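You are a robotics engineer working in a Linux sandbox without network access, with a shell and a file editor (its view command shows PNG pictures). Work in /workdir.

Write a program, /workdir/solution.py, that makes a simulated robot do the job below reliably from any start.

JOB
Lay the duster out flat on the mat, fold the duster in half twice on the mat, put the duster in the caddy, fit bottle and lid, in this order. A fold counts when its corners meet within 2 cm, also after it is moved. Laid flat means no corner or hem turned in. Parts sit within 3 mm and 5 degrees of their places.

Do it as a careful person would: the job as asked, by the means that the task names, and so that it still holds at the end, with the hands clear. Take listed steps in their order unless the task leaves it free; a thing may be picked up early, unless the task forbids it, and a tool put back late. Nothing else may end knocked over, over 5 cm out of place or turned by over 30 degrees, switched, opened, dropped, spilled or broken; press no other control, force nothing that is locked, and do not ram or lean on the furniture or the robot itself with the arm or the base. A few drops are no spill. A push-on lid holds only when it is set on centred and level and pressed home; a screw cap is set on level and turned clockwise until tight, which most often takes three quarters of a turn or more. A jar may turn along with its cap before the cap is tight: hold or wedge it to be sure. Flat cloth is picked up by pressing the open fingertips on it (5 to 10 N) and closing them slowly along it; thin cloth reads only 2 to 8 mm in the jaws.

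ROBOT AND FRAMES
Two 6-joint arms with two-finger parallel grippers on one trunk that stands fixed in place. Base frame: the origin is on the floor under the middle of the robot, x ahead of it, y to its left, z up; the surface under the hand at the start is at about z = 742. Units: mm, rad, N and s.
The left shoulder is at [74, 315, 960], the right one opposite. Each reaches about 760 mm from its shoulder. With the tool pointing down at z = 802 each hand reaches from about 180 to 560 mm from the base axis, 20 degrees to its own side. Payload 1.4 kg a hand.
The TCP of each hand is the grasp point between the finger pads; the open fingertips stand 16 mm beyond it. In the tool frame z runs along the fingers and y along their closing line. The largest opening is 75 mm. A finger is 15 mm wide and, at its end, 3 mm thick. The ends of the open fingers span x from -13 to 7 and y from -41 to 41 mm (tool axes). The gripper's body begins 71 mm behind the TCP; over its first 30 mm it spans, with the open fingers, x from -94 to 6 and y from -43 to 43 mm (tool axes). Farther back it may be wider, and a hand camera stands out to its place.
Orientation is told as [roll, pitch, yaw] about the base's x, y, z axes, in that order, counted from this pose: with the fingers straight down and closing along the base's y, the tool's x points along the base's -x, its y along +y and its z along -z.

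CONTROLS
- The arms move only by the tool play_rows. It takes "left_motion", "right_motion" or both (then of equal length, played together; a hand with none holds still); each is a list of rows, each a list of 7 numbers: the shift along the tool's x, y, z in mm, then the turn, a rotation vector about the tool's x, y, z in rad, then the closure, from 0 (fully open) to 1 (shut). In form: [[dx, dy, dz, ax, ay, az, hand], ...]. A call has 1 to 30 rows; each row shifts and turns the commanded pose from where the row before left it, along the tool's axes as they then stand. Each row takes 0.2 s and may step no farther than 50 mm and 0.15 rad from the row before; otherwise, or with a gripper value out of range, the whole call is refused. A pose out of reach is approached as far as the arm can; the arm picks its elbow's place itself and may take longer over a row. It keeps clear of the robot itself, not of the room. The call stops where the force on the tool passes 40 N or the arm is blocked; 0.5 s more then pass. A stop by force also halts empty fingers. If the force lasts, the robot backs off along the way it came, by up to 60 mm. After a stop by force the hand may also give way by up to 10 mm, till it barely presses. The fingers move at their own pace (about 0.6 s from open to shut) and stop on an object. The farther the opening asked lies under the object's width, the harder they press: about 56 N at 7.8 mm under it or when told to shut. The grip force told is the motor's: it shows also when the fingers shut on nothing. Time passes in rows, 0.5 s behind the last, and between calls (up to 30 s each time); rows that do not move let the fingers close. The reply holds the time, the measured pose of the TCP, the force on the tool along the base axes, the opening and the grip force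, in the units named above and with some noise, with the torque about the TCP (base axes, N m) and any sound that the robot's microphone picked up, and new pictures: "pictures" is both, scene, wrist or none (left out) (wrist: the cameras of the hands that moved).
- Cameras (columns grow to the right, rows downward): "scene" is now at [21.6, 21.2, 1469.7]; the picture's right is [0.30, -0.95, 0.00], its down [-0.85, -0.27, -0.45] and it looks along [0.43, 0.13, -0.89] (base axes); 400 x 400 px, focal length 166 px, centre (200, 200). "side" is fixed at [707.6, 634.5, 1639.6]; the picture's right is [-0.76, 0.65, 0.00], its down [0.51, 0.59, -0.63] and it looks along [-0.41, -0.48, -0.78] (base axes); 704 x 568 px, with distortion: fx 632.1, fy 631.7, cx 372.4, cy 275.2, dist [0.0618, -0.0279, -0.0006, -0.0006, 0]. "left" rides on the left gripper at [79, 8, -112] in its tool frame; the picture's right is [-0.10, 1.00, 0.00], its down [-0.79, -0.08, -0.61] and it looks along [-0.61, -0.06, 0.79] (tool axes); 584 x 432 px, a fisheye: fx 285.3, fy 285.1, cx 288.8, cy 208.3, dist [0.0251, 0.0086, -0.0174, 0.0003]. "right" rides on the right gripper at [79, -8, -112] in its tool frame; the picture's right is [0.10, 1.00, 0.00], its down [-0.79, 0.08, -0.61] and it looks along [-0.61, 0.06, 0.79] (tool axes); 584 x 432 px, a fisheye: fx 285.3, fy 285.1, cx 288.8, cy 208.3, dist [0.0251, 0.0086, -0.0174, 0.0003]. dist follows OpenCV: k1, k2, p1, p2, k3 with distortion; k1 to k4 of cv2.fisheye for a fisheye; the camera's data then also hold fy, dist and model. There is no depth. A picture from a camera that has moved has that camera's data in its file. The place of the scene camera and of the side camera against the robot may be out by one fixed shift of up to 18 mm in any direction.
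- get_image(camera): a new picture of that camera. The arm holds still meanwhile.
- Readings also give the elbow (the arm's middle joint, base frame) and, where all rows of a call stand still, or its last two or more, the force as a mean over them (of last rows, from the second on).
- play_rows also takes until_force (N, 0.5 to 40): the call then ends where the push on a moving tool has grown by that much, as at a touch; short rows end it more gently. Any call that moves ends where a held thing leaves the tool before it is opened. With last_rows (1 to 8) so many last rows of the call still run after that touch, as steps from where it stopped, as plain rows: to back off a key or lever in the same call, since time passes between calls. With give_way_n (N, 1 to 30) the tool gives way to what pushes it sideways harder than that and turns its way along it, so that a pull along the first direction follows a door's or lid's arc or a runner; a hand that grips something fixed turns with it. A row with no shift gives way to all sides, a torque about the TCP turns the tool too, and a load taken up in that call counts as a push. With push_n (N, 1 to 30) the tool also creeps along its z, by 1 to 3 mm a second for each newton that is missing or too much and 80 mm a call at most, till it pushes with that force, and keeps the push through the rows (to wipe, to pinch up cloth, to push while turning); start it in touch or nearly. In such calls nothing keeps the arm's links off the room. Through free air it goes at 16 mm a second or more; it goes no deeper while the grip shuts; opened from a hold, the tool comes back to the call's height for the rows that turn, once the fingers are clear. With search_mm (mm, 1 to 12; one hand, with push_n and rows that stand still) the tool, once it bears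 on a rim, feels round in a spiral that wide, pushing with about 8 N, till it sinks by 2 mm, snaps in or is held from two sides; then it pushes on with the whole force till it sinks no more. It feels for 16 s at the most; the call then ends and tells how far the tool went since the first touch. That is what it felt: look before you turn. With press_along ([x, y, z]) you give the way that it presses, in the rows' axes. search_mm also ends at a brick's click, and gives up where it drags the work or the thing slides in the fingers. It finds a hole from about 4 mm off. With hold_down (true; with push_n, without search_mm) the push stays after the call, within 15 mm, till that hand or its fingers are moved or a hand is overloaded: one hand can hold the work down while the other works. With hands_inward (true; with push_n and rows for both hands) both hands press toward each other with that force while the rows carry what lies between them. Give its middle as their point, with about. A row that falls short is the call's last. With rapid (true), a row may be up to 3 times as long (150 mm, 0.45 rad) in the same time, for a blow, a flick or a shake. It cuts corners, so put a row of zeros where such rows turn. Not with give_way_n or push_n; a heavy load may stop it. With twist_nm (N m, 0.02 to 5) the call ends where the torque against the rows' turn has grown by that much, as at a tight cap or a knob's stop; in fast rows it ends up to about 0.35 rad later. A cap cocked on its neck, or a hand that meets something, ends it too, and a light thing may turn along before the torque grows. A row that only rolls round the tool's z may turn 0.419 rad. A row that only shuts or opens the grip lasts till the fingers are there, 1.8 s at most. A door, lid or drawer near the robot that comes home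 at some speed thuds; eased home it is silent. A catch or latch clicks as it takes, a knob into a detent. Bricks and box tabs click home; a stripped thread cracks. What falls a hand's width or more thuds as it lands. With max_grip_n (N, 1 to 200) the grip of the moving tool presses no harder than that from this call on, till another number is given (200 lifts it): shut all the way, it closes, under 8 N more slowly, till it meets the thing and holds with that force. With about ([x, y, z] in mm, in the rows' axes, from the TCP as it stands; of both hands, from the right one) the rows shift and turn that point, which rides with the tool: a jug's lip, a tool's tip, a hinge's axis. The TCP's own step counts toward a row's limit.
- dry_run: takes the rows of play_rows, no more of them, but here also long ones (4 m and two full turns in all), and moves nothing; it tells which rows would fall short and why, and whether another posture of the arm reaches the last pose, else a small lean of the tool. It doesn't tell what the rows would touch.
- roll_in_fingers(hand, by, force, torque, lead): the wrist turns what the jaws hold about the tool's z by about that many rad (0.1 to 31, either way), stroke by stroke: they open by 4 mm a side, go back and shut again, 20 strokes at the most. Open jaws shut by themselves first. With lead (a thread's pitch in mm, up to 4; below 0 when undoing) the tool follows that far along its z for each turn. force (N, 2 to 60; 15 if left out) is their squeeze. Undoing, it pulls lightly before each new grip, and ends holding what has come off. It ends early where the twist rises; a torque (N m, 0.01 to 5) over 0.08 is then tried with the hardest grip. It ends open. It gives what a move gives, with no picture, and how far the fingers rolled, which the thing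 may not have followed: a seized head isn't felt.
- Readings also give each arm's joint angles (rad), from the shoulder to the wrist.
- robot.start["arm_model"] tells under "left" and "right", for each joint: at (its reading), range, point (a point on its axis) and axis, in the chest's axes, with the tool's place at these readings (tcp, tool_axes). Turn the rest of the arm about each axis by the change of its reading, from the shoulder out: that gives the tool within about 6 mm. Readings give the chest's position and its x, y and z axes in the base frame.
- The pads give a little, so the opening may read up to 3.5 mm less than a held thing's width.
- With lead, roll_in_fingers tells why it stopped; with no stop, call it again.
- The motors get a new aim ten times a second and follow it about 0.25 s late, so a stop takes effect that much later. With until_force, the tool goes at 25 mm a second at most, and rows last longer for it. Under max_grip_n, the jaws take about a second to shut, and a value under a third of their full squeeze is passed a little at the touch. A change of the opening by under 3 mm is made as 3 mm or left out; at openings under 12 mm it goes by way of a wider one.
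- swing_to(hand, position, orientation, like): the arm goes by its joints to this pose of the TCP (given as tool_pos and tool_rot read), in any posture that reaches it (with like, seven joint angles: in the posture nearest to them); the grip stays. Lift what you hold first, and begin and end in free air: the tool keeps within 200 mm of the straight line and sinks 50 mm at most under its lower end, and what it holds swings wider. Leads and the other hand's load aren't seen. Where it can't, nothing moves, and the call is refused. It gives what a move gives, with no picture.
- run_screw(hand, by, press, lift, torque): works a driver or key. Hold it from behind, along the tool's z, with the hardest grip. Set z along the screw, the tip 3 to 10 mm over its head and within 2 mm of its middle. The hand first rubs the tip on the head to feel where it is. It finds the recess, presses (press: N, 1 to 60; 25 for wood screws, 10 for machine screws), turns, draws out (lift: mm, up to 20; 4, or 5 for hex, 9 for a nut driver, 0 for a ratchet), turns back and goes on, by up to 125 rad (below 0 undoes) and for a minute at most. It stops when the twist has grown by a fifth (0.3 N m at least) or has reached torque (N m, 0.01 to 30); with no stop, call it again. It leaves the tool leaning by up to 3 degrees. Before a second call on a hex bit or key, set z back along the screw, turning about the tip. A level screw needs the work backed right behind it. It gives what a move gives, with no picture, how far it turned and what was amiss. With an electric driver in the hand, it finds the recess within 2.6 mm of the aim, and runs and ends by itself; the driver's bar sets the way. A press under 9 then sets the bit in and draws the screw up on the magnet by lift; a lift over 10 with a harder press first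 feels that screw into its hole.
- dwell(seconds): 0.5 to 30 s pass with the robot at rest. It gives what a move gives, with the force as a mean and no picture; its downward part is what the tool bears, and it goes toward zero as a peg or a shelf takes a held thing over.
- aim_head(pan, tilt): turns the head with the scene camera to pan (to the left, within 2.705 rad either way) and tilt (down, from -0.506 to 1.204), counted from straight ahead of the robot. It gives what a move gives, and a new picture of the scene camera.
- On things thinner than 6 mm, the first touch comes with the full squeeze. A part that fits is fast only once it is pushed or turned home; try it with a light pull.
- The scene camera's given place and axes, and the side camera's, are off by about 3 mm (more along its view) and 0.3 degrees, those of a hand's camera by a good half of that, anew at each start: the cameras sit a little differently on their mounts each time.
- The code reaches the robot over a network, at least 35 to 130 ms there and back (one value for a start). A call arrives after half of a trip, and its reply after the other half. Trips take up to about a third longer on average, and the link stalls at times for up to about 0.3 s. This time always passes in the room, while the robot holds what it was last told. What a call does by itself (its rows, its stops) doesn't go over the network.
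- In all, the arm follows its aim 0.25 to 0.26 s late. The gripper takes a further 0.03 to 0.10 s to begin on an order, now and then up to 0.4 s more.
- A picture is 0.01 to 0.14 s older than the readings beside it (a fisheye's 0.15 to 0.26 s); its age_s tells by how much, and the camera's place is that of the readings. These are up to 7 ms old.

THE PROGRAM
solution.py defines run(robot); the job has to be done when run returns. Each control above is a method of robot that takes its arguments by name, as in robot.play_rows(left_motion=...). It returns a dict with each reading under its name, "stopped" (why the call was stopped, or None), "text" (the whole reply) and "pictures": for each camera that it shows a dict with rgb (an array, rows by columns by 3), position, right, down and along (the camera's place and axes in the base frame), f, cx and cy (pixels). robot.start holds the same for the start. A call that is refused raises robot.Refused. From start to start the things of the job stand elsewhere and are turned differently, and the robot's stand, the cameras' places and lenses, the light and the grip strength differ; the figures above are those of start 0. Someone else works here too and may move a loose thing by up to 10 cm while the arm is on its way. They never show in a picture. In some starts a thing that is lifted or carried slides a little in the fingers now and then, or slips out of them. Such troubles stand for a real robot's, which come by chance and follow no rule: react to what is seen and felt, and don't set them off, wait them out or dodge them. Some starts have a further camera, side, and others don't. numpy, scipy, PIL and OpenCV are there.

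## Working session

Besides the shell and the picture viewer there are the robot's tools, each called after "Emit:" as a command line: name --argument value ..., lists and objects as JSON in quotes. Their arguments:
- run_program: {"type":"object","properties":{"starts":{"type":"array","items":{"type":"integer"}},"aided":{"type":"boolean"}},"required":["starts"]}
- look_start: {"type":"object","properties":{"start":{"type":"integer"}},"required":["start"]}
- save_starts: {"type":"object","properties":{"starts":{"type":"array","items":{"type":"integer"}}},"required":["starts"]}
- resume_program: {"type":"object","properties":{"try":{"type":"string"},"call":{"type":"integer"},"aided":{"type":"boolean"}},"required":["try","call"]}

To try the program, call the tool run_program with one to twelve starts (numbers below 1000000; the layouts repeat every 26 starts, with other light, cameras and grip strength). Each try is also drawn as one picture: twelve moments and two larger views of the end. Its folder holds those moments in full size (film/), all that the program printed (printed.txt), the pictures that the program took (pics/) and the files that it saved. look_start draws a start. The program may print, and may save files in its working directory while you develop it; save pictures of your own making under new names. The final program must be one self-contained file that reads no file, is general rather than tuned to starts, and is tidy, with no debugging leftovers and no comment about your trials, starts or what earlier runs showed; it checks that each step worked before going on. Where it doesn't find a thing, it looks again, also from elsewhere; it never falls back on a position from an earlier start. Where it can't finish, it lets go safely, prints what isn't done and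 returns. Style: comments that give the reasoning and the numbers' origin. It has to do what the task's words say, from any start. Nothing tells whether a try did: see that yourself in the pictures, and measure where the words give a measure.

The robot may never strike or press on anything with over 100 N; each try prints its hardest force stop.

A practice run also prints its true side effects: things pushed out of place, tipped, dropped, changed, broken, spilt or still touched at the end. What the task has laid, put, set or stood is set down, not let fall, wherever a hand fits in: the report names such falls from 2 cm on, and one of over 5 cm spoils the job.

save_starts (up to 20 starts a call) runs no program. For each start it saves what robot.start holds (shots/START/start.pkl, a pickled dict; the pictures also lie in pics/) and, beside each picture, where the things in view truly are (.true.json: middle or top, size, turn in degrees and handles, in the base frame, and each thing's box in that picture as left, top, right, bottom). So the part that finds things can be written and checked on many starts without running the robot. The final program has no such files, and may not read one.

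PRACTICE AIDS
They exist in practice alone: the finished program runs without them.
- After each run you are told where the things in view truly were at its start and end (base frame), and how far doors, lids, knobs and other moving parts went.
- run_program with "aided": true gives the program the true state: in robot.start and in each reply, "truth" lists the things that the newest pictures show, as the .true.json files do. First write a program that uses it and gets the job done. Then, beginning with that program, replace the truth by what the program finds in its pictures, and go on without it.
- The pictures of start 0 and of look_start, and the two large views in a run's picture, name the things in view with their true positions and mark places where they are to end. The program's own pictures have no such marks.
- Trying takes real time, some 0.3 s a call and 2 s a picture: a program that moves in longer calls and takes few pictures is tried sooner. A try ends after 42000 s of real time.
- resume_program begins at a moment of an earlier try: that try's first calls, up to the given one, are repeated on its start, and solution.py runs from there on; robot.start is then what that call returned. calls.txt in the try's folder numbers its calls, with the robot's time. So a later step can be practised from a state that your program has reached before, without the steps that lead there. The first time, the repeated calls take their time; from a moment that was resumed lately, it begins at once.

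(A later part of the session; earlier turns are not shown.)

View /workdir/v/a.png

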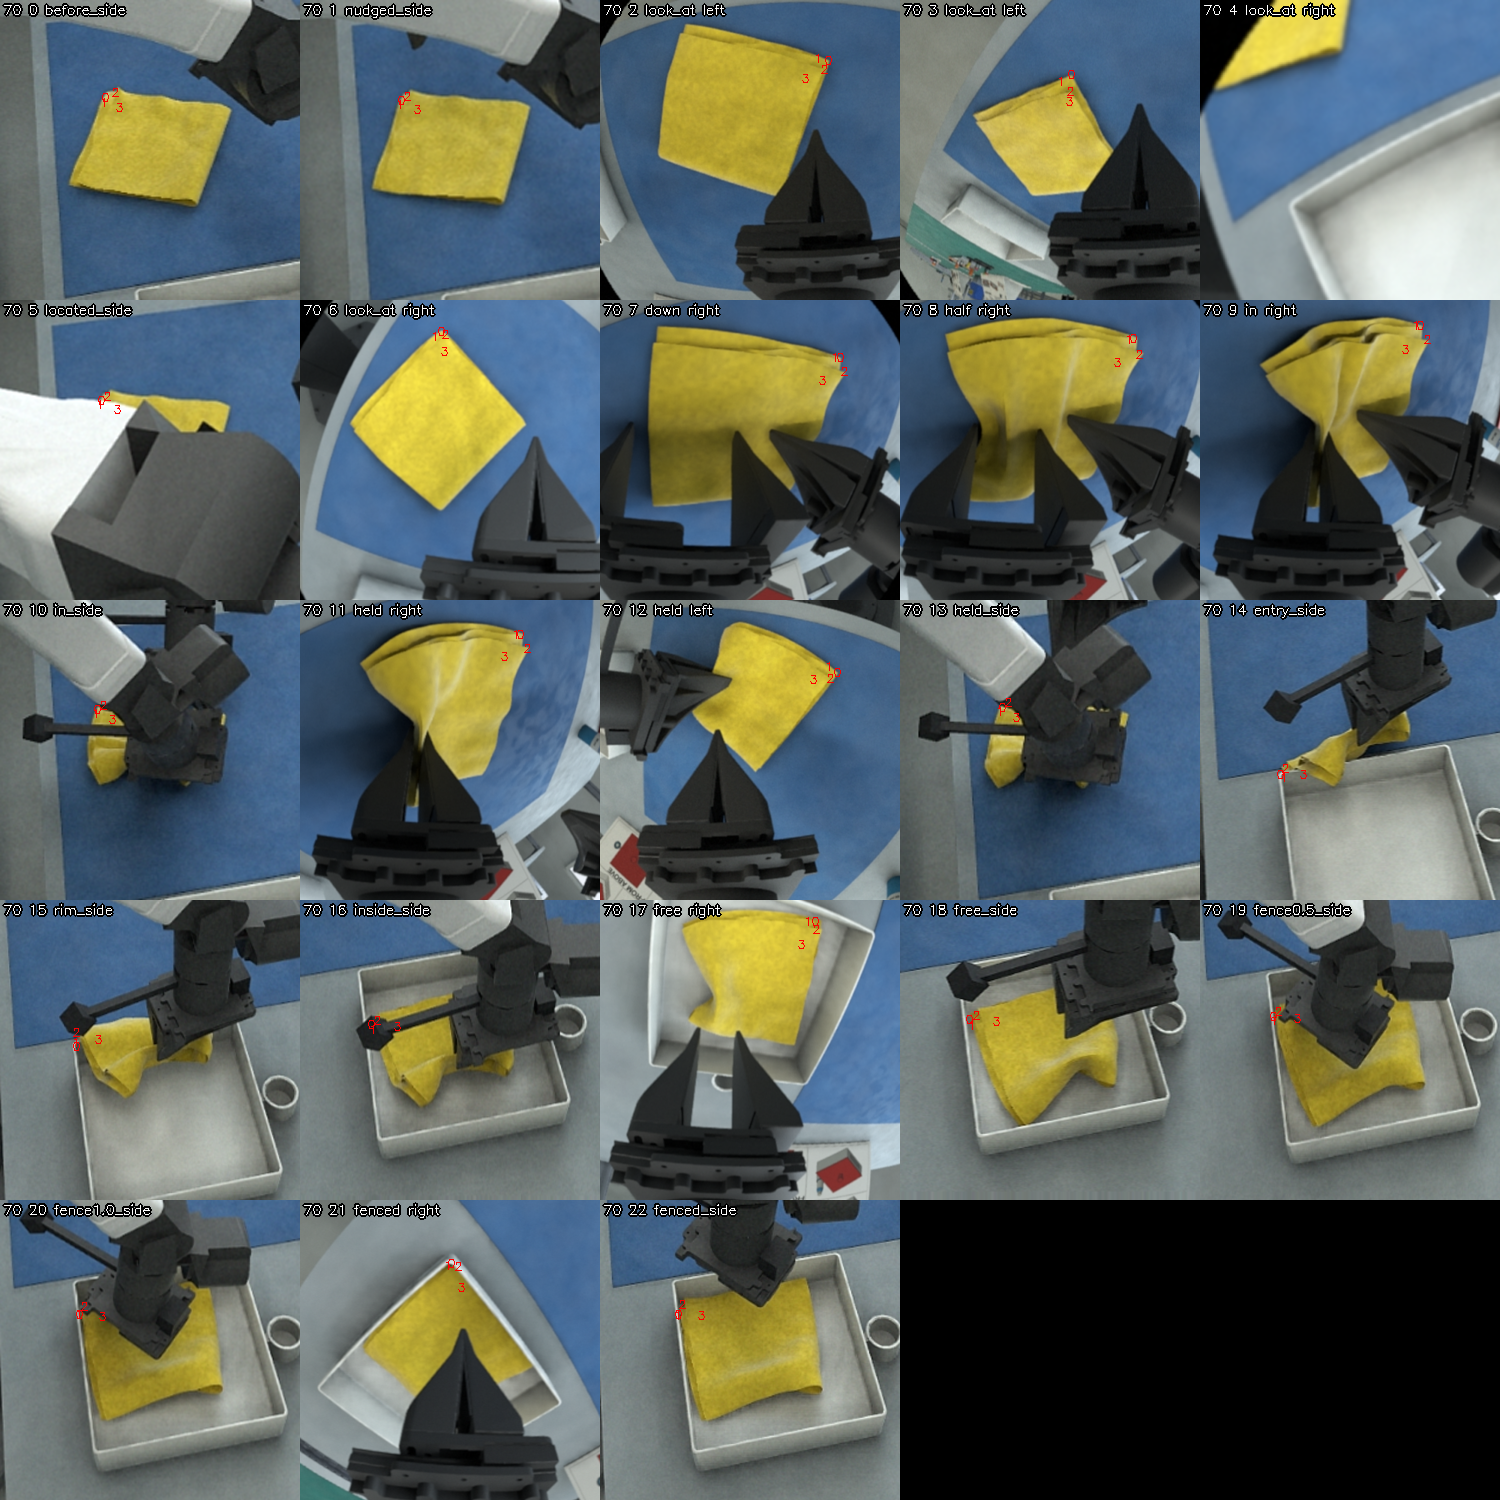

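```bash
cd /workdir && cat f2.py; for r in 014 015 047; do python3 f2.py $r; done 2>&1 | cut -c1-220; ls runs | cut -d_ -f1 | uniq -c | awk '$1>5' | tr '\n' ' '
```

```text
import sys,glob,re,numpy as np
for d in sorted(glob.glob(f'runs/{sys.argv[1]}_start*')):
    L=open(d+'/dev.txt').read().split('\n'); last=None;flat=None;pin=[];st={}
    for l in L:
        m=re.search(r'\] view \d+ (\S+).*(\[\[.*\]\])',l)
        if m: last=np.array(eval(m[2]),float); lab=m[1]; st[lab.split('_')[0]]=last
        if 'flat?' in l: fc=last
        if '] drape' in l: way=np.array([float(x) for x in re.search(r'way \[(.*?)\]',l)[1].split()])/100; tw=float(re.search(r'twist (\S+)',l)[1])
        if 'FOLD' in l and float(re.search(r'size \[\s*\S+\s+(\S+?)\s*\]',l)[1])>250:
            ax=np.array([-way[1],way[0]]); o=np.argsort(last[:,:2]@ax); pairs=[o[:2],o[2:]]
            # the half that lay nearer the robot comes on top or below?
            rot=np.array([[np.cos(-tw),-np.sin(-tw)],[np.sin(-tw),np.cos(-tw)]]); w0=rot@way; a0=rot@ax
            out=[]
            for name,C,w,a in (('flat',fc,w0,a0),('hang',st['draped'],w0,a0),('laid',st['laid'],way,ax),('rel',last,way,ax)):
                s=name
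                for p in pairs:
                    bot,top=p[np.argsort(fc[p,:2]@w0)][::-1]   # the leading half goes under
                    e=C[top]-C[bot]; s+=' [%3d %3d %3d]'%(e[:2]@w,e[:2]@a,e[2])
                top=[p[np.argmin(fc[p,:2]@w0)] for p in pairs]; bot=[p[np.argmax(fc[p,:2]@w0)] for p in pairs]
                if name in('hang','rel'): s+=' L%d/%d'%(np.linalg.norm(C[top[0]]-C[top[1]]),np.linalg.norm(C[bot[0]]-C[bot[1]]))
                out.append(s)
            print(d[-2:],' | '.join(out))
40 flat [-291   2   0] [-294   1   0] | hang [-11   4   4] [ -1  -2   2] L287/294 | laid [ -2   5  -2] [  0   2   1] | rel [ -2   5  -2] [  0   1   1] L290/294
41 flat [-292   9   8] [-293   9  -1] | hang [-13  11   0] [ -8   2   1] L284/294 | laid [  0   9  10] [  2   4   1] | rel [  0  10  10] [  3   3   2] L290/297
42 flat [-291   3   3] [-270  14   0] | hang [-10  16   0] [  8  21  26] L292/287 | laid [ -2  20   4] [ 20  23 -11] | rel [ -1  20   4] [ 20  24 -12] L292/288
43 flat [-297   0  -2] [-296  -4   0] | hang [ -2   2   1] [ -1  -2   0] L291/296 | laid [ -2   3   1] [ -4   0   2] | rel [ -1   3   1] [ -3  -1   2] L294/299
44 flat [-293   6   9] [-292   6  -4] | hang [-13   2   5] [-12   4  -3] L294/292 | laid [  3   1   9] [ -6   1   6] | rel [  4   1   8] [ -6   0   6] L296/297
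45 flat [-293   5  -5] [-295   2   0] | hang [-17   1  -1] [ -1   5  -4] L294/291 | laid [  0   1   3] [-11   1   0] | rel [  0   3   3] [ -7   1   1] L294/297
46 flat [-293  -1  -1] [-294   0   0] | hang [ -1   0   1] [ -2   0  -1] L295/295 | laid [  0   0   2] [-10  -1   0] | rel [  0   1   2] [ -5  -1   1] L294/297
47 flat [-294   2   2] [-297   3  -9] | hang [ -2   1   1] [-14   9   1] L296/288 | laid [  0   0   4] [ -8   3   2] | rel [  0   0   3] [ -6   2   2] L296/292
49 flat [-286   9   0] [-290   1 -11] | hang [ -2   7   8] [-16   0  -2] L287/295 | laid [  9   8   2] [ -7  -2   4] | rel [  8   8   2] [ -7  -2   4] L288/298
50 flat [-295   0   1] [-296   1   3] | hang [ -4   1   0] [ -4   2  -1] L295/294 | laid [ -1   1   3] [ -1   2   4] | rel [  0   1   3] [ -1   2   4] L297/296
50 flat [-295   0   1] [-296   1   3] | hang [ -4   1   0] [ -4   2  -1] L295/294 | laid [ -1   1   3] [ -1   2   4] | rel [ -3  12  13] [-12 -17   6] L249/276
50 flat [-135 -263   1] [-137 -263   3] | hang [ -6  31   9] [ -9  22  62] L277/290 | laid [ 11  33  10] [ 59  17  10] | rel [ 17  29  10] [ 56  16   9] L282/296
50 flat [-135 -263   1] [-137 -263   3] | hang [ -6  31   9] [ -9  22  62] L277/290 | laid [ 11  33  10] [ 59  17  10] | rel [ 22  25  10] [ 61  24  -9] L281/281
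50 flat [-295   3  -2] [-292  -7   2] | hang [-52  -8 -22] [ -5  -4   0] L289/288 | laid [-11  -5   1] [ -2  -7   0] | rel [-11  -5   1] [ -2  -7   0] L291/293
51 flat [-296   0   0] [-285  -1  -1] | hang [ -1   0   3] [ -2   1  -2] L293/291 | laid [ -9   0   0] [ -5   2   2] | rel [ -4  -2   0] [ -4   0   2] L296/295
51 flat [-296   0   0] [-285  -1  -1] | hang [ -1   0   3] [ -2   1  -2] L293/291 | laid [ -9   0   0] [ -5   2   2] | rel [ -4  -1   0] [ -8 -26   9] L262/287
51 flat [-296   0   0] [-285  -1  -1] | hang [ -1   0   3] [ -2   1  -2] L293/291 | laid [ -9   0   0] [ -5   2   2] | rel [ -4  -1   0] [ -8 -26   9] L262/287
51 flat [-296   0   0] [-285  -1  -1] | hang [ -1   0   3] [ -2   1  -2] L293/291 | laid [ -9   0   0] [ -5   2   2] | rel [ -4  -1   0] [ -8 -26   9] L262/287
51 flat [-296   0   0] [-285  -1  -1] | hang [ -1   0   3] [ -2   1  -2] L293/291 | laid [ -9   0   0] [ -5   2   2] | rel [ -4  -1   0] [ -8 -26   9] L262/287
51 flat [-296   0   0] [-285  -1  -1] | hang [ -1   0   3] [ -2   1  -2] L293/291 | laid [ -9   0   0] [ -5   2   2] | rel [ -4  -1   0] [ -8 -26   9] L262/287
51 flat [-296   0   0] [-285  -1  -1] | hang [ -1   0   3] [ -2   1  -2] L293/291 | laid [ -9   0   0] [ -5   2   2] | rel [ -4  -1   0] [ -8 -26   9] L262/287
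51 flat [-296   0   0] [-285  -1  -1] | hang [ -1   0   3] [ -2   1  -2] L293/291 | laid [ -9   0   0] [ -5   2   2] | rel [ -4  -1   0] [ -8 -26   9] L262/287
51 flat [-296   0   0] [-285  -1  -1] | hang [ -1   0   3] [ -2   1  -2] L293/291 | laid [ -9   0   0] [ -5   2   2] | rel [ -4  -1   0] [ -8 -26   9] L262/287
51 flat [-296   0   0] [-285  -1  -1] | hang [ -1   0   3] [ -2   1  -2] L293/291 | laid [ -9   0   0] [ -5   2   2] | rel [ -4  -1   0] [ -8 -26   9] L262/287
51 flat [-296   0   0] [-285  -1  -1] | hang [ -1   0   3] [ -2   1  -2] L293/291 | laid [ -9   0   0] [ -5   2   2] | rel [ -4  -1   0] [ -8 -26   9] L262/287
51 flat [-296   0   0] [-285  -1  -1] | hang [ -1   0   3] [ -2   1  -2] L293/291 | laid [ -9   0   0] [ -5   2   2] | rel [ -4  -1   0] [ -8 -26   9] L262/287
51 flat [-296   0   0] [-285  -1  -1] | hang [ -1   0   3] [ -2   1  -2] L293/291 | laid [ -9   0   0] [ -5   2   2] | rel [ -4  -1   0] [ -8 -26   9] L262/287
51 flat [-296   0   0] [-285  -1  -1] | hang [ -1   0   3] [ -2   1  -2] L293/291 | laid [ -9   0   0] [ -5   2   2] | rel [ -4  -1   0] [ -8 -26   9] L262/287
51 flat [-296   0   0] [-285  -1  -1] | hang [ -1   0   3] [ -2   1  -2] L293/291 | laid [ -9   0   0] [ -5   2   2] | rel [ -4  -1   0] [ -8 -26   9] L262/287
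51 flat [-296   0   0] [-285  -1  -1] | hang [ -1   0   3] [ -2   1  -2] L293/291 | laid [ -9   0   0] [ -5   2   2] | rel [ -4  -1   0] [ -8 -26   9] L262/287
51 flat [-296   0   0] [-285  -1  -1] | hang [ -1   0   3] [ -2   1  -2] L293/291 | laid [ -9   0   0] [ -5   2   2] | rel [ -4  -1   0] [ -8 -26   9] L262/287
51 flat [-296   0   0] [-285  -1  -1] | hang [ -1   0   3] [ -2   1  -2] L293/291 | laid [ -9   0   0] [ -5   2   2] | rel [ -4  -1   0] [ -8 -26   9] L262/287
51 flat [-296   0   0] [-285  -1  -1] | hang [ -1   0   3] [ -2   1  -2] L293/291 | laid [ -9   0   0] [ -5   2   2] | rel [ -4  -1   0] [ -8 -26   9] L262/287
51 flat [-296   0   0] [-285  -1  -1] | hang [ -1   0   3] [ -2   1  -2] L293/291 | laid [ -9   0   0] [ -5   2   2] | rel [ -4  -1   0] [ -8 -26   9] L262/287
51 flat [-296   0   0] [-285  -1  -1] | hang [ -1   0   3] [ -2   1  -2] L293/291 | laid [ -9   0   0] [ -5   2   2] | rel [ -4  -1   0] [ -8 -26   9] L262/287
51 flat [-296   0   0] [-285  -1  -1] | hang [ -1   0   3] [ -2   1  -2] L293/291 | laid [ -9   0   0] [ -5   2   2] | rel [ -4  -1   0] [ -8 -26   9] L262/287
51 flat [-296   0   0] [-285  -1  -1] | hang [ -1   0   3] [ -2   1  -2] L293/291 | laid [ -9   0   0] [ -5   2   2] | rel [ -4  -1   0] [ -8 -26   9] L262/287
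51 flat [-296   0   0] [-285  -1  -1] | hang [ -1   0   3] [ -2   1  -2] L293/291 | laid [ -9   0   0] [ -5   2   2] | rel [ -4  -1   0] [ -8 -26   9] L262/287
51 flat [-296   0   0] [-285  -1  -1] | hang [ -1   0   3] [ -2   1  -2] L293/291 | laid [ -9   0   0] [ -5   2   2] | rel [ -4  -1   0] [ -8 -26   9] L262/287
51 flat [-296   0   0] [-285  -1  -1] | hang [ -1   0   3] [ -2   1  -2] L293/291 | laid [ -9   0   0] [ -5   2   2] | rel [ -4  -1   0] [ -8 -26   9] L262/287
51 flat [-296   0   0] [-285  -1  -1] | hang [ -1   0   3] [ -2   1  -2] L293/291 | laid [ -9   0   0] [ -5   2   2] | rel [ -4  -1   0] [ -8 -26   9] L262/287
51 flat [-296   0   0] [-285  -1  -1] | hang [ -1   0   3] [ -2   1  -2] L293/291 | laid [ -9   0   0] [ -5   2   2] | rel [ -4  -1   0] [ -8 -26   9] L262/287
51 flat [-296   0   0] [-285  -1  -1] | hang [ -1   0   3] [ -2   1  -2] L293/291 | laid [ -9   0   0] [ -5   2   2] | rel [ -4  -1   0] [ -8 -26   9] L262/287
51 flat [-296   0   0] [-285  -1  -1] | hang [ -1   0   3] [ -2   1  -2] L293/291 | laid [ -9   0   0] [ -5   2   2] | rel [ -4  -1   0] [ -8 -26   9] L262/287
51 flat [-296   0   0] [-285  -1  -1] | hang [ -1   0   3] [ -2   1  -2] L293/291 | laid [ -9   0   0] [ -5   2   2] | rel [ -4  -1   0] [ -8 -26   9] L262/287
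51 flat [-296   0   0] [-285  -1  -1] | hang [ -1   0   3] [ -2   1  -2] L293/291 | laid [ -9   0   0] [ -5   2   2] | rel [ -4  -1   0] [ -8 -26   9] L262/287
51 flat [-296   0   0] [-285  -1  -1] | hang [ -1   0   3] [ -2   1  -2] L293/291 | laid [ -9   0   0] [ -5   2   2] | rel [ -4  -1   0] [ -8 -26   9] L262/287
51 flat [-296   0   0] [-285  -1  -1] | hang [ -1   0   3] [ -2   1  -2] L293/291 | laid [ -9   0   0] [ -5   2   2] | rel [ -4  -1   0] [ -8 -26   9] L262/287
51 flat [-296   0   0] [-285  -1  -1] | hang [ -1   0   3] [ -2   1  -2] L293/291 | laid [ -9   0   0] [ -5   2   2] | rel [ -4  -1   0] [ -8 -26   9] L262/287
51 flat [-296   0   0] [-285  -1  -1] | hang [ -1   0   3] [ -2   1  -2] L293/291 | laid [ -9   0   0] [ -5   2   2] | rel [ -4  -1   0] [ -8 -26   9] L262/287
51 flat [-296   0   0] [-285  -1  -1] | hang [ -1   0   3] [ -2   1  -2] L293/291 | laid [ -9   0   0] [ -5   2   2] | rel [ -4  -1   0] [ -8 -26   9] L262/287
51 flat [-296   0   0] [-285  -1  -1] | hang [ -1   0   3] [ -2   1  -2] L293/291 | laid [ -9   0   0] [ -5   2   2] | rel [ -4  -1   0] [ -8 -26   9] L262/287
51 flat [-296   0   0] [-285  -1  -1] | hang [ -1   0   3] [ -2   1  -2] L293/291 | laid [ -9   0   0] [ -5   2   2] | rel [ -4  -1   0] [ -8 -26   9] L262/287
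51 flat [-296   0   0] [-285  -1  -1] | hang [ -1   0   3] [ -2   1  -2] L293/291 | laid [ -9   0   0] [ -5   2   2] | rel [ -4  -1   0] [ -8 -26   9] L262/287
51 flat [-296   0   0] [-285  -1  -1] | hang [ -1   0   3] [ -2   1  -2] L293/291 | laid [ -9   0   0] [ -5   2   2] | rel [ -4  -1   0] [ -8 -26   9] L262/287
51 flat [-296   0   0] [-285  -1  -1] | hang [ -1   0   3] [ -2   1  -2] L293/291 | laid [ -9   0   0] [ -5   2   2] | rel [ -4  -1   0] [ -8 -26   9] L262/287
51 flat [-296   0   0] [-285  -1  -1] | hang [ -1   0   3] [ -2   1  -2] L293/291 | laid [ -9   0   0] [ -5   2   2] | rel [ -4  -1   0] [ -8 -26   9] L262/287
51 flat [-296   0   0] [-285  -1  -1] | hang [ -1   0   3] [ -2   1  -2] L293/291 | laid [ -9   0   0] [ -5   2   2] | rel [ -4  -1   0] [ -8 -26   9] L262/287
51 flat [-296   0   0] [-285  -1  -1] | hang [ -1   0   3] [ -2   1  -2] L293/291 | laid [ -9   0   0] [ -5   2   2] | rel [ -4  -1   0] [ -8 -26   9] L262/287
51 flat [-296   0   0] [-285  -1  -1] | hang [ -1   0   3] [ -2   1  -2] L293/291 | laid [ -9   0   0] [ -5   2   2] | rel [ -4  -1   0] [ -8 -26   9] L262/287
51 flat [-296   0   0] [-285  -1  -1] | hang [ -1   0   3] [ -2   1  -2] L293/291 | laid [ -9   0   0] [ -5   2   2] | rel [ -4  -1   0] [ -8 -26   9] L262/287
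51 flat [-296   0   0] [-285  -1  -1] | hang [ -1   0   3] [ -2   1  -2] L293/291 | laid [ -9   0   0] [ -5   2   2] | rel [ -4  -1   0] [ -8 -26   9] L262/287
51 flat [-296   0   0] [-285  -1  -1] | hang [ -1   0   3] [ -2   1  -2] L293/291 | laid [ -9   0   0] [ -5   2   2] | rel [ -4  -1   0] [ -8 -26   9] L262/287
52 flat [-277   8   0] [-294  14  -4] | hang [  1  12   9] [-21   0  -1] L275/289 | laid [  4  15   0] [-10  -2   6] | rel [  4  15   0] [ -9  -3   6] L275/294
52 flat [-277   8   0] [-294  14  -4] | hang [  1  12   9] [-21   0  -1] L275/289 | laid [  4  15   0] [-10  -2   6] | rel [  4  16   0] [ -9  -8  18] L267/290
52 flat [-64 -270   0] [-73 -285  -4] | hang [  0  15  10] [-16  -2  -7] L269/287 | laid [  6   8   2] [  3  -1  12] | rel [  8   8   2] [  9   3   3] L284/290
53 flat [-290  -1  -3] [-288   5 -15] | hang [ -8   4  -2] [-17   7  -8] L293/289 | laid [  0   4   1] [ -5   3  10] | rel [  0   4   1] [ -5   3  10] L295/295
54 flat [-296  -1   0] [-290  -7  -6] | hang [ -1 -17  -3] [-13 -11 -25] L293/288 | laid [  1 -15   1] [-30 -16   0] | rel [  0 -14   0] [-30 -16   0] L294/296
54 flat [-113 -274   0] [-105 -270  -6] | hang [  0   2  -2] [ -6   8  33] L294/292 | laid [ -1   3   0] [ 30   3   3] | rel [  3   1  -1] [ 30   5   4] L294/295
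54 flat [-113 -274   0] [-105 -270  -6] | hang [  0   2  -2] [ -6   8  33] L294/292 | laid [ -1   3   0] [ 30   3   3] | rel [  3   1  -1] [ 30   5   4] L294/295
54 flat [-113 -274   0] [-105 -270  -6] | hang [  0   2  -2] [ -6   8  33] L294/292 | laid [ -1   3   0] [ 30   3   3] | rel [  3   1  -1] [ 30   5   4] L294/295
54 flat [-113 -274   0] [-105 -270  -6] | hang [  0   2  -2] [ -6   8  33] L294/292 | laid [ -1   3   0] [ 30   3   3] | rel [  3   1  -1] [ 30   5   4] L294/295
54 flat [-113 -274   0] [-105 -270  -6] | hang [  0   2  -2] [ -6   8  33] L294/292 | laid [ -1   3   0] [ 30   3   3] | rel [  3   1  -1] [ 30   5   4] L294/295
54 flat [-113 -274   0] [-105 -270  -6] | hang [  0   2  -2] [ -6   8  33] L294/292 | laid [ -1   3   0] [ 30   3   3] | rel [  3   1  -1] [ 30   5   4] L294/295
54 flat [-113 -274   0] [-105 -270  -6] | hang [  0   2  -2] [ -6   8  33] L294/292 | laid [ -1   3   0] [ 30   3   3] | rel [  3   1  -1] [ 30   5   4] L294/295
54 flat [-113 -274   0] [-105 -270  -6] | hang [  0   2  -2] [ -6   8  33] L294/292 | laid [ -1   3   0] [ 30   3   3] | rel [  3   1  -1] [ 30   5   4] L294/295
54 flat [-113 -274   0] [-105 -270  -6] | hang [  0   2  -2] [ -6   8  33] L294/292 | laid [ -1   3   0] [ 30   3   3] | rel [  3   1  -1] [ 30   5   4] L294/295
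54 flat [-113 -274   0] [-105 -270  -6] | hang [  0   2  -2] [ -6   8  33] L294/292 | laid [ -1   3   0] [ 30   3   3] | rel [  3   1  -1] [ 30   5   4] L294/295
54 flat [-113 -274   0] [-105 -270  -6] | hang [  0   2  -2] [ -6   8  33] L294/292 | laid [ -1   3   0] [ 30   3   3] | rel [  3   1  -1] [ 30   5   4] L294/295
54 flat [-113 -274   0] [-105 -270  -6] | hang [  0   2  -2] [ -6   8  33] L294/292 | laid [ -1   3   0] [ 30   3   3] | rel [  3   1  -1] [ 30   5   4] L294/295
54 flat [-113 -274   0] [-105 -270  -6] | hang [  0   2  -2] [ -6   8  33] L294/292 | laid [ -1   3   0] [ 30   3   3] | rel [  3   1  -1] [ 30   5   4] L294/295
54 flat [-113 -274   0] [-105 -270  -6] | hang [  0   2  -2] [ -6   8  33] L294/292 | laid [ -1   3   0] [ 30   3   3] | rel [  3   1  -1] [ 30   5   4] L294/295
54 flat [-113 -274   0] [-105 -270  -6] | hang [  0   2  -2] [ -6   8  33] L294/292 | laid [ -1   3   0] [ 30   3   3] | rel [  3   1  -1] [ 30   5   4] L294/295
54 flat [-113 -274   0] [-105 -270  -6] | hang [  0   2  -2] [ -6   8  33] L294/292 | laid [ -1   3   0] [ 30   3   3] | rel [  3   1  -1] [ 30   5   4] L294/295
< truncated lines 107-153 >
...5 flat [-283   1   0] [-290   2   0] | hang [ -7   2  -1] [  0   3  -1] L295/294 | laid [-17   4  -1] [ -3   5   1] | rel [ -8   3   0] [-10 -26   2] L261/292
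55 flat [-283   1   0] [-290   2   0] | hang [ -7   2  -1] [  0   3  -1] L295/294 | laid [-17   4  -1] [ -3   5   1] | rel [ -8   3   0] [-10 -26   2] L261/292
55 flat [-283   1   0] [-290   2   0] | hang [ -7   2  -1] [  0   3  -1] L295/294 | laid [-17   4  -1] [ -3   5   1] | rel [ -8   3   0] [-10 -26   2] L261/292
55 flat [-283   1   0] [-290   2   0] | hang [ -7   2  -1] [  0   3  -1] L295/294 | laid [-17   4  -1] [ -3   5   1] | rel [ -8   3   0] [-10 -26   2] L261/292
56 flat [-290   3   1] [-290  -4  -5] | hang [ -5 -18 -23] [-18 -10 -20] L291/283 | laid [-25 -20  -6] [-13  -8   0] | rel [-19 -24  -2] [-14 -11   0] L294/281
56 flat [-92 -275   1] [-85 -278  -5] | hang [  4 -24  22] [-14 -11  28] L289/277 | laid [ 22 -30  -9] [ 20 -16   2] | rel [ 38 -33  -9] [ 24 -18   2] L293/278
56 flat [-92 -275   1] [-85 -278  -5] | hang [  4 -24  22] [-14 -11  28] L289/277 | laid [ 22 -30  -9] [ 20 -16   2] | rel [ 38 -33  -9] [ 24 -18   2] L293/278
56 flat [-92 -275   1] [-85 -278  -5] | hang [  4 -24  22] [-14 -11  28] L289/277 | laid [ 22 -30  -9] [ 20 -16   2] | rel [ 38 -33  -9] [ 24 -18   2] L293/278
56 flat [-92 -275   1] [-85 -278  -5] | hang [  4 -24  22] [-14 -11  28] L289/277 | laid [ 22 -30  -9] [ 20 -16   2] | rel [ 38 -33  -9] [ 24 -18   2] L293/278
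57 flat [-294   0   1] [-291  -3   1] | hang [-40   2  15] [ -9   5   2] L291/288 | laid [-20   8   4] [ -1  10   3] | rel [-19   6   4] [ -2   7   2] L296/296
57 flat [-294   0   1] [-291  -3   1] | hang [-40   2  15] [ -9   5   2] L291/288 | laid [-20   8   4] [ -1  10   3] | rel [-19   6   4] [ -2   7   2] L296/296
57 flat [-294   0   1] [-291  -3   1] | hang [-40   2  15] [ -9   5   2] L291/288 | laid [-20   8   4] [ -1  10   3] | rel [-19   6   4] [ -2   7   2] L296/296
57 flat [-294   0   1] [-291  -3   1] | hang [-40   2  15] [ -9   5   2] L291/288 | laid [-20   8   4] [ -1  10   3] | rel [-19   6   4] [ -2   7   2] L296/296
57 flat [-294   0   1] [-291  -3   1] | hang [-40   2  15] [ -9   5   2] L291/288 | laid [-20   8   4] [ -1  10   3] | rel [-19   6   4] [ -2   7   2] L296/296
57 flat [-294   0   1] [-291  -3   1] | hang [-40   2  15] [ -9   5   2] L291/288 | laid [-20   8   4] [ -1  10   3] | rel [-19   6   4] [ -2   7   2] L296/296
57 flat [-294   0   1] [-291  -3   1] | hang [-40   2  15] [ -9   5   2] L291/288 | laid [-20   8   4] [ -1  10   3] | rel [-19   6   4] [ -2   7   2] L296/296
57 flat [-294   0   1] [-291  -3   1] | hang [-40   2  15] [ -9   5   2] L291/288 | laid [-20   8   4] [ -1  10   3] | rel [-19   6   4] [ -2   7   2] L296/296
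57 flat [-294   0   1] [-291  -3   1] | hang [-40   2  15] [ -9   5   2] L291/288 | laid [-20   8   4] [ -1  10   3] | rel [-19   6   4] [ -2   7   2] L296/296
57 flat [-294   0   1] [-291  -3   1] | hang [-40   2  15] [ -9   5   2] L291/288 | laid [-20   8   4] [ -1  10   3] | rel [-19   6   4] [ -2   7   2] L296/296
57 flat [-294   0   1] [-291  -3   1] | hang [-40   2  15] [ -9   5   2] L291/288 | laid [-20   8   4] [ -1  10   3] | rel [-19   6   4] [ -2   7   2] L296/296
57 flat [-294   0   1] [-291  -3   1] | hang [-40   2  15] [ -9   5   2] L291/288 | laid [-20   8   4] [ -1  10   3] | rel [-19   6   4] [ -2   7   2] L296/296
57 flat [-294   0   1] [-291  -3   1] | hang [-40   2  15] [ -9   5   2] L291/288 | laid [-20   8   4] [ -1  10   3] | rel [-19   6   4] [ -2   7   2] L296/296
57 flat [-294   0   1] [-291  -3   1] | hang [-40   2  15] [ -9   5   2] L291/288 | laid [-20   8   4] [ -1  10   3] | rel [-19   6   4] [ -2   7   2] L296/296
57 flat [-294   0   1] [-291  -3   1] | hang [-40   2  15] [ -9   5   2] L291/288 | laid [-20   8   4] [ -1  10   3] | rel [-19   6   4] [ -2   7   2] L296/296
57 flat [-294   0   1] [-291  -3   1] | hang [-40   2  15] [ -9   5   2] L291/288 | laid [-20   8   4] [ -1  10   3] | rel [-19   6   4] [ -2   7   2] L296/296
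57 flat [-294   0   1] [-291  -3   1] | hang [-40   2  15] [ -9   5   2] L291/288 | laid [-20   8   4] [ -1  10   3] | rel [-19   6   4] [ -2   7   2] L296/296
57 flat [-294   0   1] [-291  -3   1] | hang [-40   2  15] [ -9   5   2] L291/288 | laid [-20   8   4] [ -1  10   3] | rel [-19   6   4] [ -2   7   2] L296/296
57 flat [-294   0   1] [-291  -3   1] | hang [-40   2  15] [ -9   5   2] L291/288 | laid [-20   8   4] [ -1  10   3] | rel [-19   6   4] [ -2   7   2] L296/296
57 flat [-294   0   1] [-291  -3   1] | hang [-40   2  15] [ -9   5   2] L291/288 | laid [-20   8   4] [ -1  10   3] | rel [-19   6   4] [ -2   7   2] L296/296
57 flat [-294   0   1] [-291  -3   1] | hang [-40   2  15] [ -9   5   2] L291/288 | laid [-20   8   4] [ -1  10   3] | rel [-19   6   4] [ -2   7   2] L296/296
57 flat [-294   0   1] [-291  -3   1] | hang [-40   2  15] [ -9   5   2] L291/288 | laid [-20   8   4] [ -1  10   3] | rel [-19   6   4] [ -2   7   2] L296/296
57 flat [-294   0   1] [-291  -3   1] | hang [-40   2  15] [ -9   5   2] L291/288 | laid [-20   8   4] [ -1  10   3] | rel [-19   6   4] [ -2   7   2] L296/296
57 flat [-294   0   1] [-291  -3   1] | hang [-40   2  15] [ -9   5   2] L291/288 | laid [-20   8   4] [ -1  10   3] | rel [-19   6   4] [ -2   7   2] L296/296
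57 flat [-294   0   1] [-291  -3   1] | hang [-40   2  15] [ -9   5   2] L291/288 | laid [-20   8   4] [ -1  10   3] | rel [-19   6   4] [ -2   7   2] L296/296
57 flat [-294   0   1] [-291  -3   1] | hang [-40   2  15] [ -9   5   2] L291/288 | laid [-20   8   4] [ -1  10   3] | rel [-19   6   4] [ -2   7   2] L296/296
57 flat [-294   0   1] [-291  -3   1] | hang [-40   2  15] [ -9   5   2] L291/288 | laid [-20   8   4] [ -1  10   3] | rel [-19   6   4] [ -2   7   2] L296/296
57 flat [-294   0   1] [-291  -3   1] | hang [-40   2  15] [ -9   5   2] L291/288 | laid [-20   8   4] [ -1  10   3] | rel [-19   6   4] [ -2   7   2] L296/296
59 flat [-284   0   2] [-293   0   0] | hang [ -3   0  -3] [ -1   4  -2] L295/290 | laid [-26  -4  -1] [-28   0  -4] | rel [-26  -4  -1] [-27   0  -5] L288/282
59 flat [-284   0   2] [-293   0   0] | hang [ -3   0  -3] [ -1   4  -2] L295/290 | laid [-26  -4  -1] [-28   0  -4] | rel [-26  -4  -1] [-27   0  -5] L288/282
59 flat [-284   0   2] [-293   0   0] | hang [ -3   0  -3] [ -1   4  -2] L295/290 | laid [-26  -4  -1] [-28   0  -4] | rel [-26  -4  -1] [-27   0  -5] L288/282
59 flat [-284   0   2] [-293   0   0] | hang [ -3   0  -3] [ -1   4  -2] L295/290 | laid [-26  -4  -1] [-28   0  -4] | rel [-26  -4  -1] [-27   0  -5] L288/282
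59 flat [-284   0   2] [-293   0   0] | hang [ -3   0  -3] [ -1   4  -2] L295/290 | laid [-26  -4  -1] [-28   0  -4] | rel [-26  -4  -1] [-27   0  -5] L288/282
59 flat [-284   0   2] [-293   0   0] | hang [ -3   0  -3] [ -1   4  -2] L295/290 | laid [-26  -4  -1] [-28   0  -4] | rel [-26  -4  -1] [-27   0  -5] L288/282
59 flat [-284   0   2] [-293   0   0] | hang [ -3   0  -3] [ -1   4  -2] L295/290 | laid [-26  -4  -1] [-28   0  -4] | rel [-26  -4  -1] [-27   0  -5] L288/282
59 flat [-284   0   2] [-293   0   0] | hang [ -3   0  -3] [ -1   4  -2] L295/290 | laid [-26  -4  -1] [-28   0  -4] | rel [-26  -4  -1] [-27   0  -5] L288/282
59 flat [-284   0   2] [-293   0   0] | hang [ -3   0  -3] [ -1   4  -2] L295/290 | laid [-26  -4  -1] [-28   0  -4] | rel [-26  -4  -1] [-27   0  -5] L288/282
59 flat [-284   0   2] [-293   0   0] | hang [ -3   0  -3] [ -1   4  -2] L295/290 | laid [-26  -4  -1] [-28   0  -4] | rel [-26  -4  -1] [-27   0  -5] L288/282
59 flat [-284   0   2] [-293   0   0] | hang [ -3   0  -3] [ -1   4  -2] L295/290 | laid [-26  -4  -1] [-28   0  -4] | rel [-26  -4  -1] [-27   0  -5] L288/282
59 flat [-284   0   2] [-293   0   0] | hang [ -3   0  -3] [ -1   4  -2] L295/290 | laid [-26  -4  -1] [-28   0  -4] | rel [-26  -4  -1] [-27   0  -5] L288/282
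59 flat [-284   0   2] [-293   0   0] | hang [ -3   0  -3] [ -1   4  -2] L295/290 | laid [-26  -4  -1] [-28   0  -4] | rel [-26  -4  -1] [-27   0  -5] L288/282
59 flat [-284   0   2] [-293   0   0] | hang [ -3   0  -3] [ -1   4  -2] L295/290 | laid [-26  -4  -1] [-28   0  -4] | rel [-26  -4  -1] [-27   0  -5] L288/282
59 flat [-284   0   2] [-293   0   0] | hang [ -3   0  -3] [ -1   4  -2] L295/290 | laid [-26  -4  -1] [-28   0  -4] | rel [-26  -4  -1] [-27   0  -5] L288/282
59 flat [-284   0   2] [-293   0   0] | hang [ -3   0  -3] [ -1   4  -2] L295/290 | laid [-26  -4  -1] [-28   0  -4] | rel [-26  -4  -1] [-27   0  -5] L288/282
59 flat [-284   0   2] [-293   0   0] | hang [ -3   0  -3] [ -1   4  -2] L295/290 | laid [-26  -4  -1] [-28   0  -4] | rel [-26  -4  -1] [-27   0  -5] L288/282
59 flat [-284   0   2] [-293   0   0] | hang [ -3   0  -3] [ -1   4  -2] L295/290 | laid [-26  -4  -1] [-28   0  -4] | rel [-26  -4  -1] [-27   0  -5] L288/282
59 flat [-284   0   2] [-293   0   0] | hang [ -3   0  -3] [ -1   4  -2] L295/290 | laid [-26  -4  -1] [-28   0  -4] | rel [-26  -4  -1] [-27   0  -5] L288/282
59 flat [-284   0   2] [-293   0   0] | hang [ -3   0  -3] [ -1   4  -2] L295/290 | laid [-26  -4  -1] [-28   0  -4] | rel [-26  -4  -1] [-27   0  -5] L288/282
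59 flat [-284   0   2] [-293   0   0] | hang [ -3   0  -3] [ -1   4  -2] L295/290 | laid [-26  -4  -1] [-28   0  -4] | rel [-26  -4  -1] [-27   0  -5] L288/282
59 flat [-284   0   2] [-293   0   0] | hang [ -3   0  -3] [ -1   4  -2] L295/290 | laid [-26  -4  -1] [-28   0  -4] | rel [-26  -4  -1] [-27   0  -5] L288/282
59 flat [-284   0   2] [-293   0   0] | hang [ -3   0  -3] [ -1   4  -2] L295/290 | laid [-26  -4  -1] [-28   0  -4] | rel [-26  -4  -1] [-27   0  -5] L288/282
59 flat [-284   0   2] [-293   0   0] | hang [ -3   0  -3] [ -1   4  -2] L295/290 | laid [-26  -4  -1] [-28   0  -4] | rel [-26  -4  -1] [-27   0  -5] L288/282
59 flat [-284   0   2] [-293   0   0] | hang [ -3   0  -3] [ -1   4  -2] L295/290 | laid [-26  -4  -1] [-28   0  -4] | rel [-26  -4  -1] [-27   0  -5] L288/282
59 flat [-284   0   2] [-293   0   0] | hang [ -3   0  -3] [ -1   4  -2] L295/290 | laid [-26  -4  -1] [-28   0  -4] | rel [-26  -4  -1] [-27   0  -5] L288/282
59 flat [-284   0   2] [-293   0   0] | hang [ -3   0  -3] [ -1   4  -2] L295/290 | laid [-26  -4  -1] [-28   0  -4] | rel [-26  -4  -1] [-27   0  -5] L288/282
59 flat [-284   0   2] [-293   0   0] | hang [ -3   0  -3] [ -1   4  -2] L295/290 | laid [-26  -4  -1] [-28   0  -4] | rel [-26  -4  -1] [-27   0  -5] L288/282
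59 flat [-284   0   2] [-293   0   0] | hang [ -3   0  -3] [ -1   4  -2] L295/290 | laid [-26  -4  -1] [-28   0  -4] | rel [-26  -4  -1] [-27   0  -5] L288/282
59 flat [-284   0   2] [-293   0   0] | hang [ -3   0  -3] [ -1   4  -2] L295/290 | laid [-26  -4  -1] [-28   0  -4] | rel [-26  -4  -1] [-27   0  -5] L288/282
59 flat [-284   0   2] [-293   0   0] | hang [ -3   0  -3] [ -1   4  -2] L295/290 | laid [-26  -4  -1] [-28   0  -4] | rel [-26  -4  -1] [-27   0  -5] L288/282
59 flat [-284   0   2] [-293   0   0] | hang [ -3   0  -3] [ -1   4  -2] L295/290 | laid [-26  -4  -1] [-28   0  -4] | rel [-26  -4  -1] [-27   0  -5] L288/282
59 flat [-284   0   2] [-293   0   0] | hang [ -3   0  -3] [ -1   4  -2] L295/290 | laid [-26  -4  -1] [-28   0  -4] | rel [-26  -4  -1] [-27   0  -5] L288/282
59 flat [-284   0   2] [-293   0   0] | hang [ -3   0  -3] [ -1   4  -2] L295/290 | laid [-26  -4  -1] [-28   0  -4] | rel [-26  -4  -1] [-27   0  -5] L288/282
59 flat [-284   0   2] [-293   0   0] | hang [ -3   0  -3] [ -1   4  -2] L295/290 | laid [-26  -4  -1] [-28   0  -4] | rel [-26  -4  -1] [-27   0  -5] L288/282
60 flat [-295   2   0] [-282  -8  15] | hang [ -2   2   0] [-21  -8   2] L285/295 | laid [ -1   4   3] [  1  -6  19] | rel [ -1   4   3] [  2  -8  19] L285/297
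60 flat [-103 -277   0] [-89 -268  15] | hang [ -2   5   7] [-23  -5  18] L283/294 | laid [  1   8   3] [ 18  -1  18] | rel [ 19   1   2] [ 10 -10  20] L287/298
60 flat [-103 -277   0] [-89 -268  15] | hang [ -2   5   7] [-23  -5  18] L283/294 | laid [  1   8   3] [ 18  -1  18] | rel [ 19   1   2] [ 10 -10  20] L287/298
60 flat [-103 -277   0] [-89 -268  15] | hang [ -2   5   7] [-23  -5  18] L283/294 | laid [  1   8   3] [ 18  -1  18] | rel [ 19   1   2] [ 10 -10  20] L287/298
60 flat [-104 -276   0] [-90 -268  15] | hang [ -1  20  28] [  4  12  57] L280/291 | laid [ 24  18   1] [ 57   9  19] | rel [ 27  20   1] [ 54  15  18] L289/298
61 flat [-293  -2   0] [-290  -1   0] | hang [-12   1  -2] [-12  -7   5] L288/297 | laid [ -3   1   8] [ -1  -5   1] | rel [ -2   0   8] [ -1  -5   1] L292/299
61 flat [-288   1  -2] [-266  10   0] | hang [ -6   6   5] [ -1   7  -9] L291/290 | laid [ -3   7   0] [-12  11   2] | rel [ -3   7   0] [-12  11   0] L293/289
62 flat [-291   6   0] [-295   4  -5] | hang [-17  20  -4] [-15  16   2] L290/294 | laid [  6  15   3] [  6   8   3] | rel [  9  12   2] [  6   8   3] L292/297
63 flat [-288   0   0] [-289  -8  17] | hang [ -8   0   0] [ -8  -4   9] L288/293 | laid [ -1   0   7] [  3  -9  13] | rel [ -1   0   7] [  3 -10  13] L286/296
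64 flat [-294   2   1] [-295  -1   0] | hang [ -5   3   2] [-47   2 -31] L290/294 | laid [  0  11   1] [ -6   8   1] | rel [  0  11   0] [ -6   9   1] L292/294
64 flat [-295   0   0] [-297  -4   0] | hang [ -1   0  -1] [-30   3 -20] L295/293 | laid [ -2   5   0] [-10   4   0] | rel [ -2   5   1] [-14   5   0] L293/294
65 flat [-295   3   0] [-298  -7   0] | hang [ -2  -5   0] [ -3  -2   0] L294/291 | laid [ -1  -3   2] [ -1  -6   2] | rel [ -1  -3   2] [ -1  -6   2] L293/297
66 flat [-294   0   0] [-288   0   8] | hang [ -1  12   1] [-47   3   4] L288/294 | laid [ -6   9   0] [  0   8   7] | rel [ -5   9   1] [  0   8   7] L292/293
67 flat [-296   0  -1] [-288  18   0] | hang [ -5   9   1] [-19  21 -23] L290/280 | laid [ -2  18   1] [ 14  26  -8] | rel [ -2  17   2] [ 14  26  -8] L294/282
67 flat [-290   6   0] [-293   6   9] | hang [ -2   6   6] [-35   2 -20] L285/290 | laid [ -2   6   0] [ -9   4   7] | rel [ -2   5   1] [ -9   4   6] L290/291
69 flat [-287   8  15] [-296   1   4] | hang [-16  15   6] [-35   3  11] L283/295 | laid [  3  14  18] [  4   5   6] | rel [  3  13  18] [  4   5   6] L290/297
69 flat [-289   5  16] [-290   0  -6] | hang [-24  11   6] [-71   1 -11] L279/290 | laid [ -4  19  16] [-33 -22   0] | rel [ -5  20  16] [-33 -22   0] L269/296
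70 flat [-293  -3   0] [-293 -11  13] | hang [  0 -13  -1] [ -4  -3   3] L293/283 | laid [-14 -20  -3] [  4 -10  11] | rel [-14 -20  -2] [  5  -9  11] L293/282
72 flat [-288   0   8] [-295   4   0] | hang [-33   6  -1] [-13   6   5] L281/280 | laid [ -4   9  10] [  2   6  -2] | rel [ -4   9  10] [  3   5  -2] L286/290
73 flat [-291  -2   0] [-287   0   9] | hang [ -1   1  -1] [-44   5  -2] L293/289 | laid [ -4   6   0] [ 16   2  10] | rel [ -4   7   0] [ 16   1  10] L293/295
73 flat [-292 -10 -15] [-294  -2   0] | hang [-19  -9  -3] [  0  -1  -1] L293/286 | laid [ -4  -2   1] [  2  -2   2] | rel [ -3  -1   2] [  2  -2   2] L293/294
     12 008      12 009      12 010      12 011      12 013      12 014      12 015      12 047 
```

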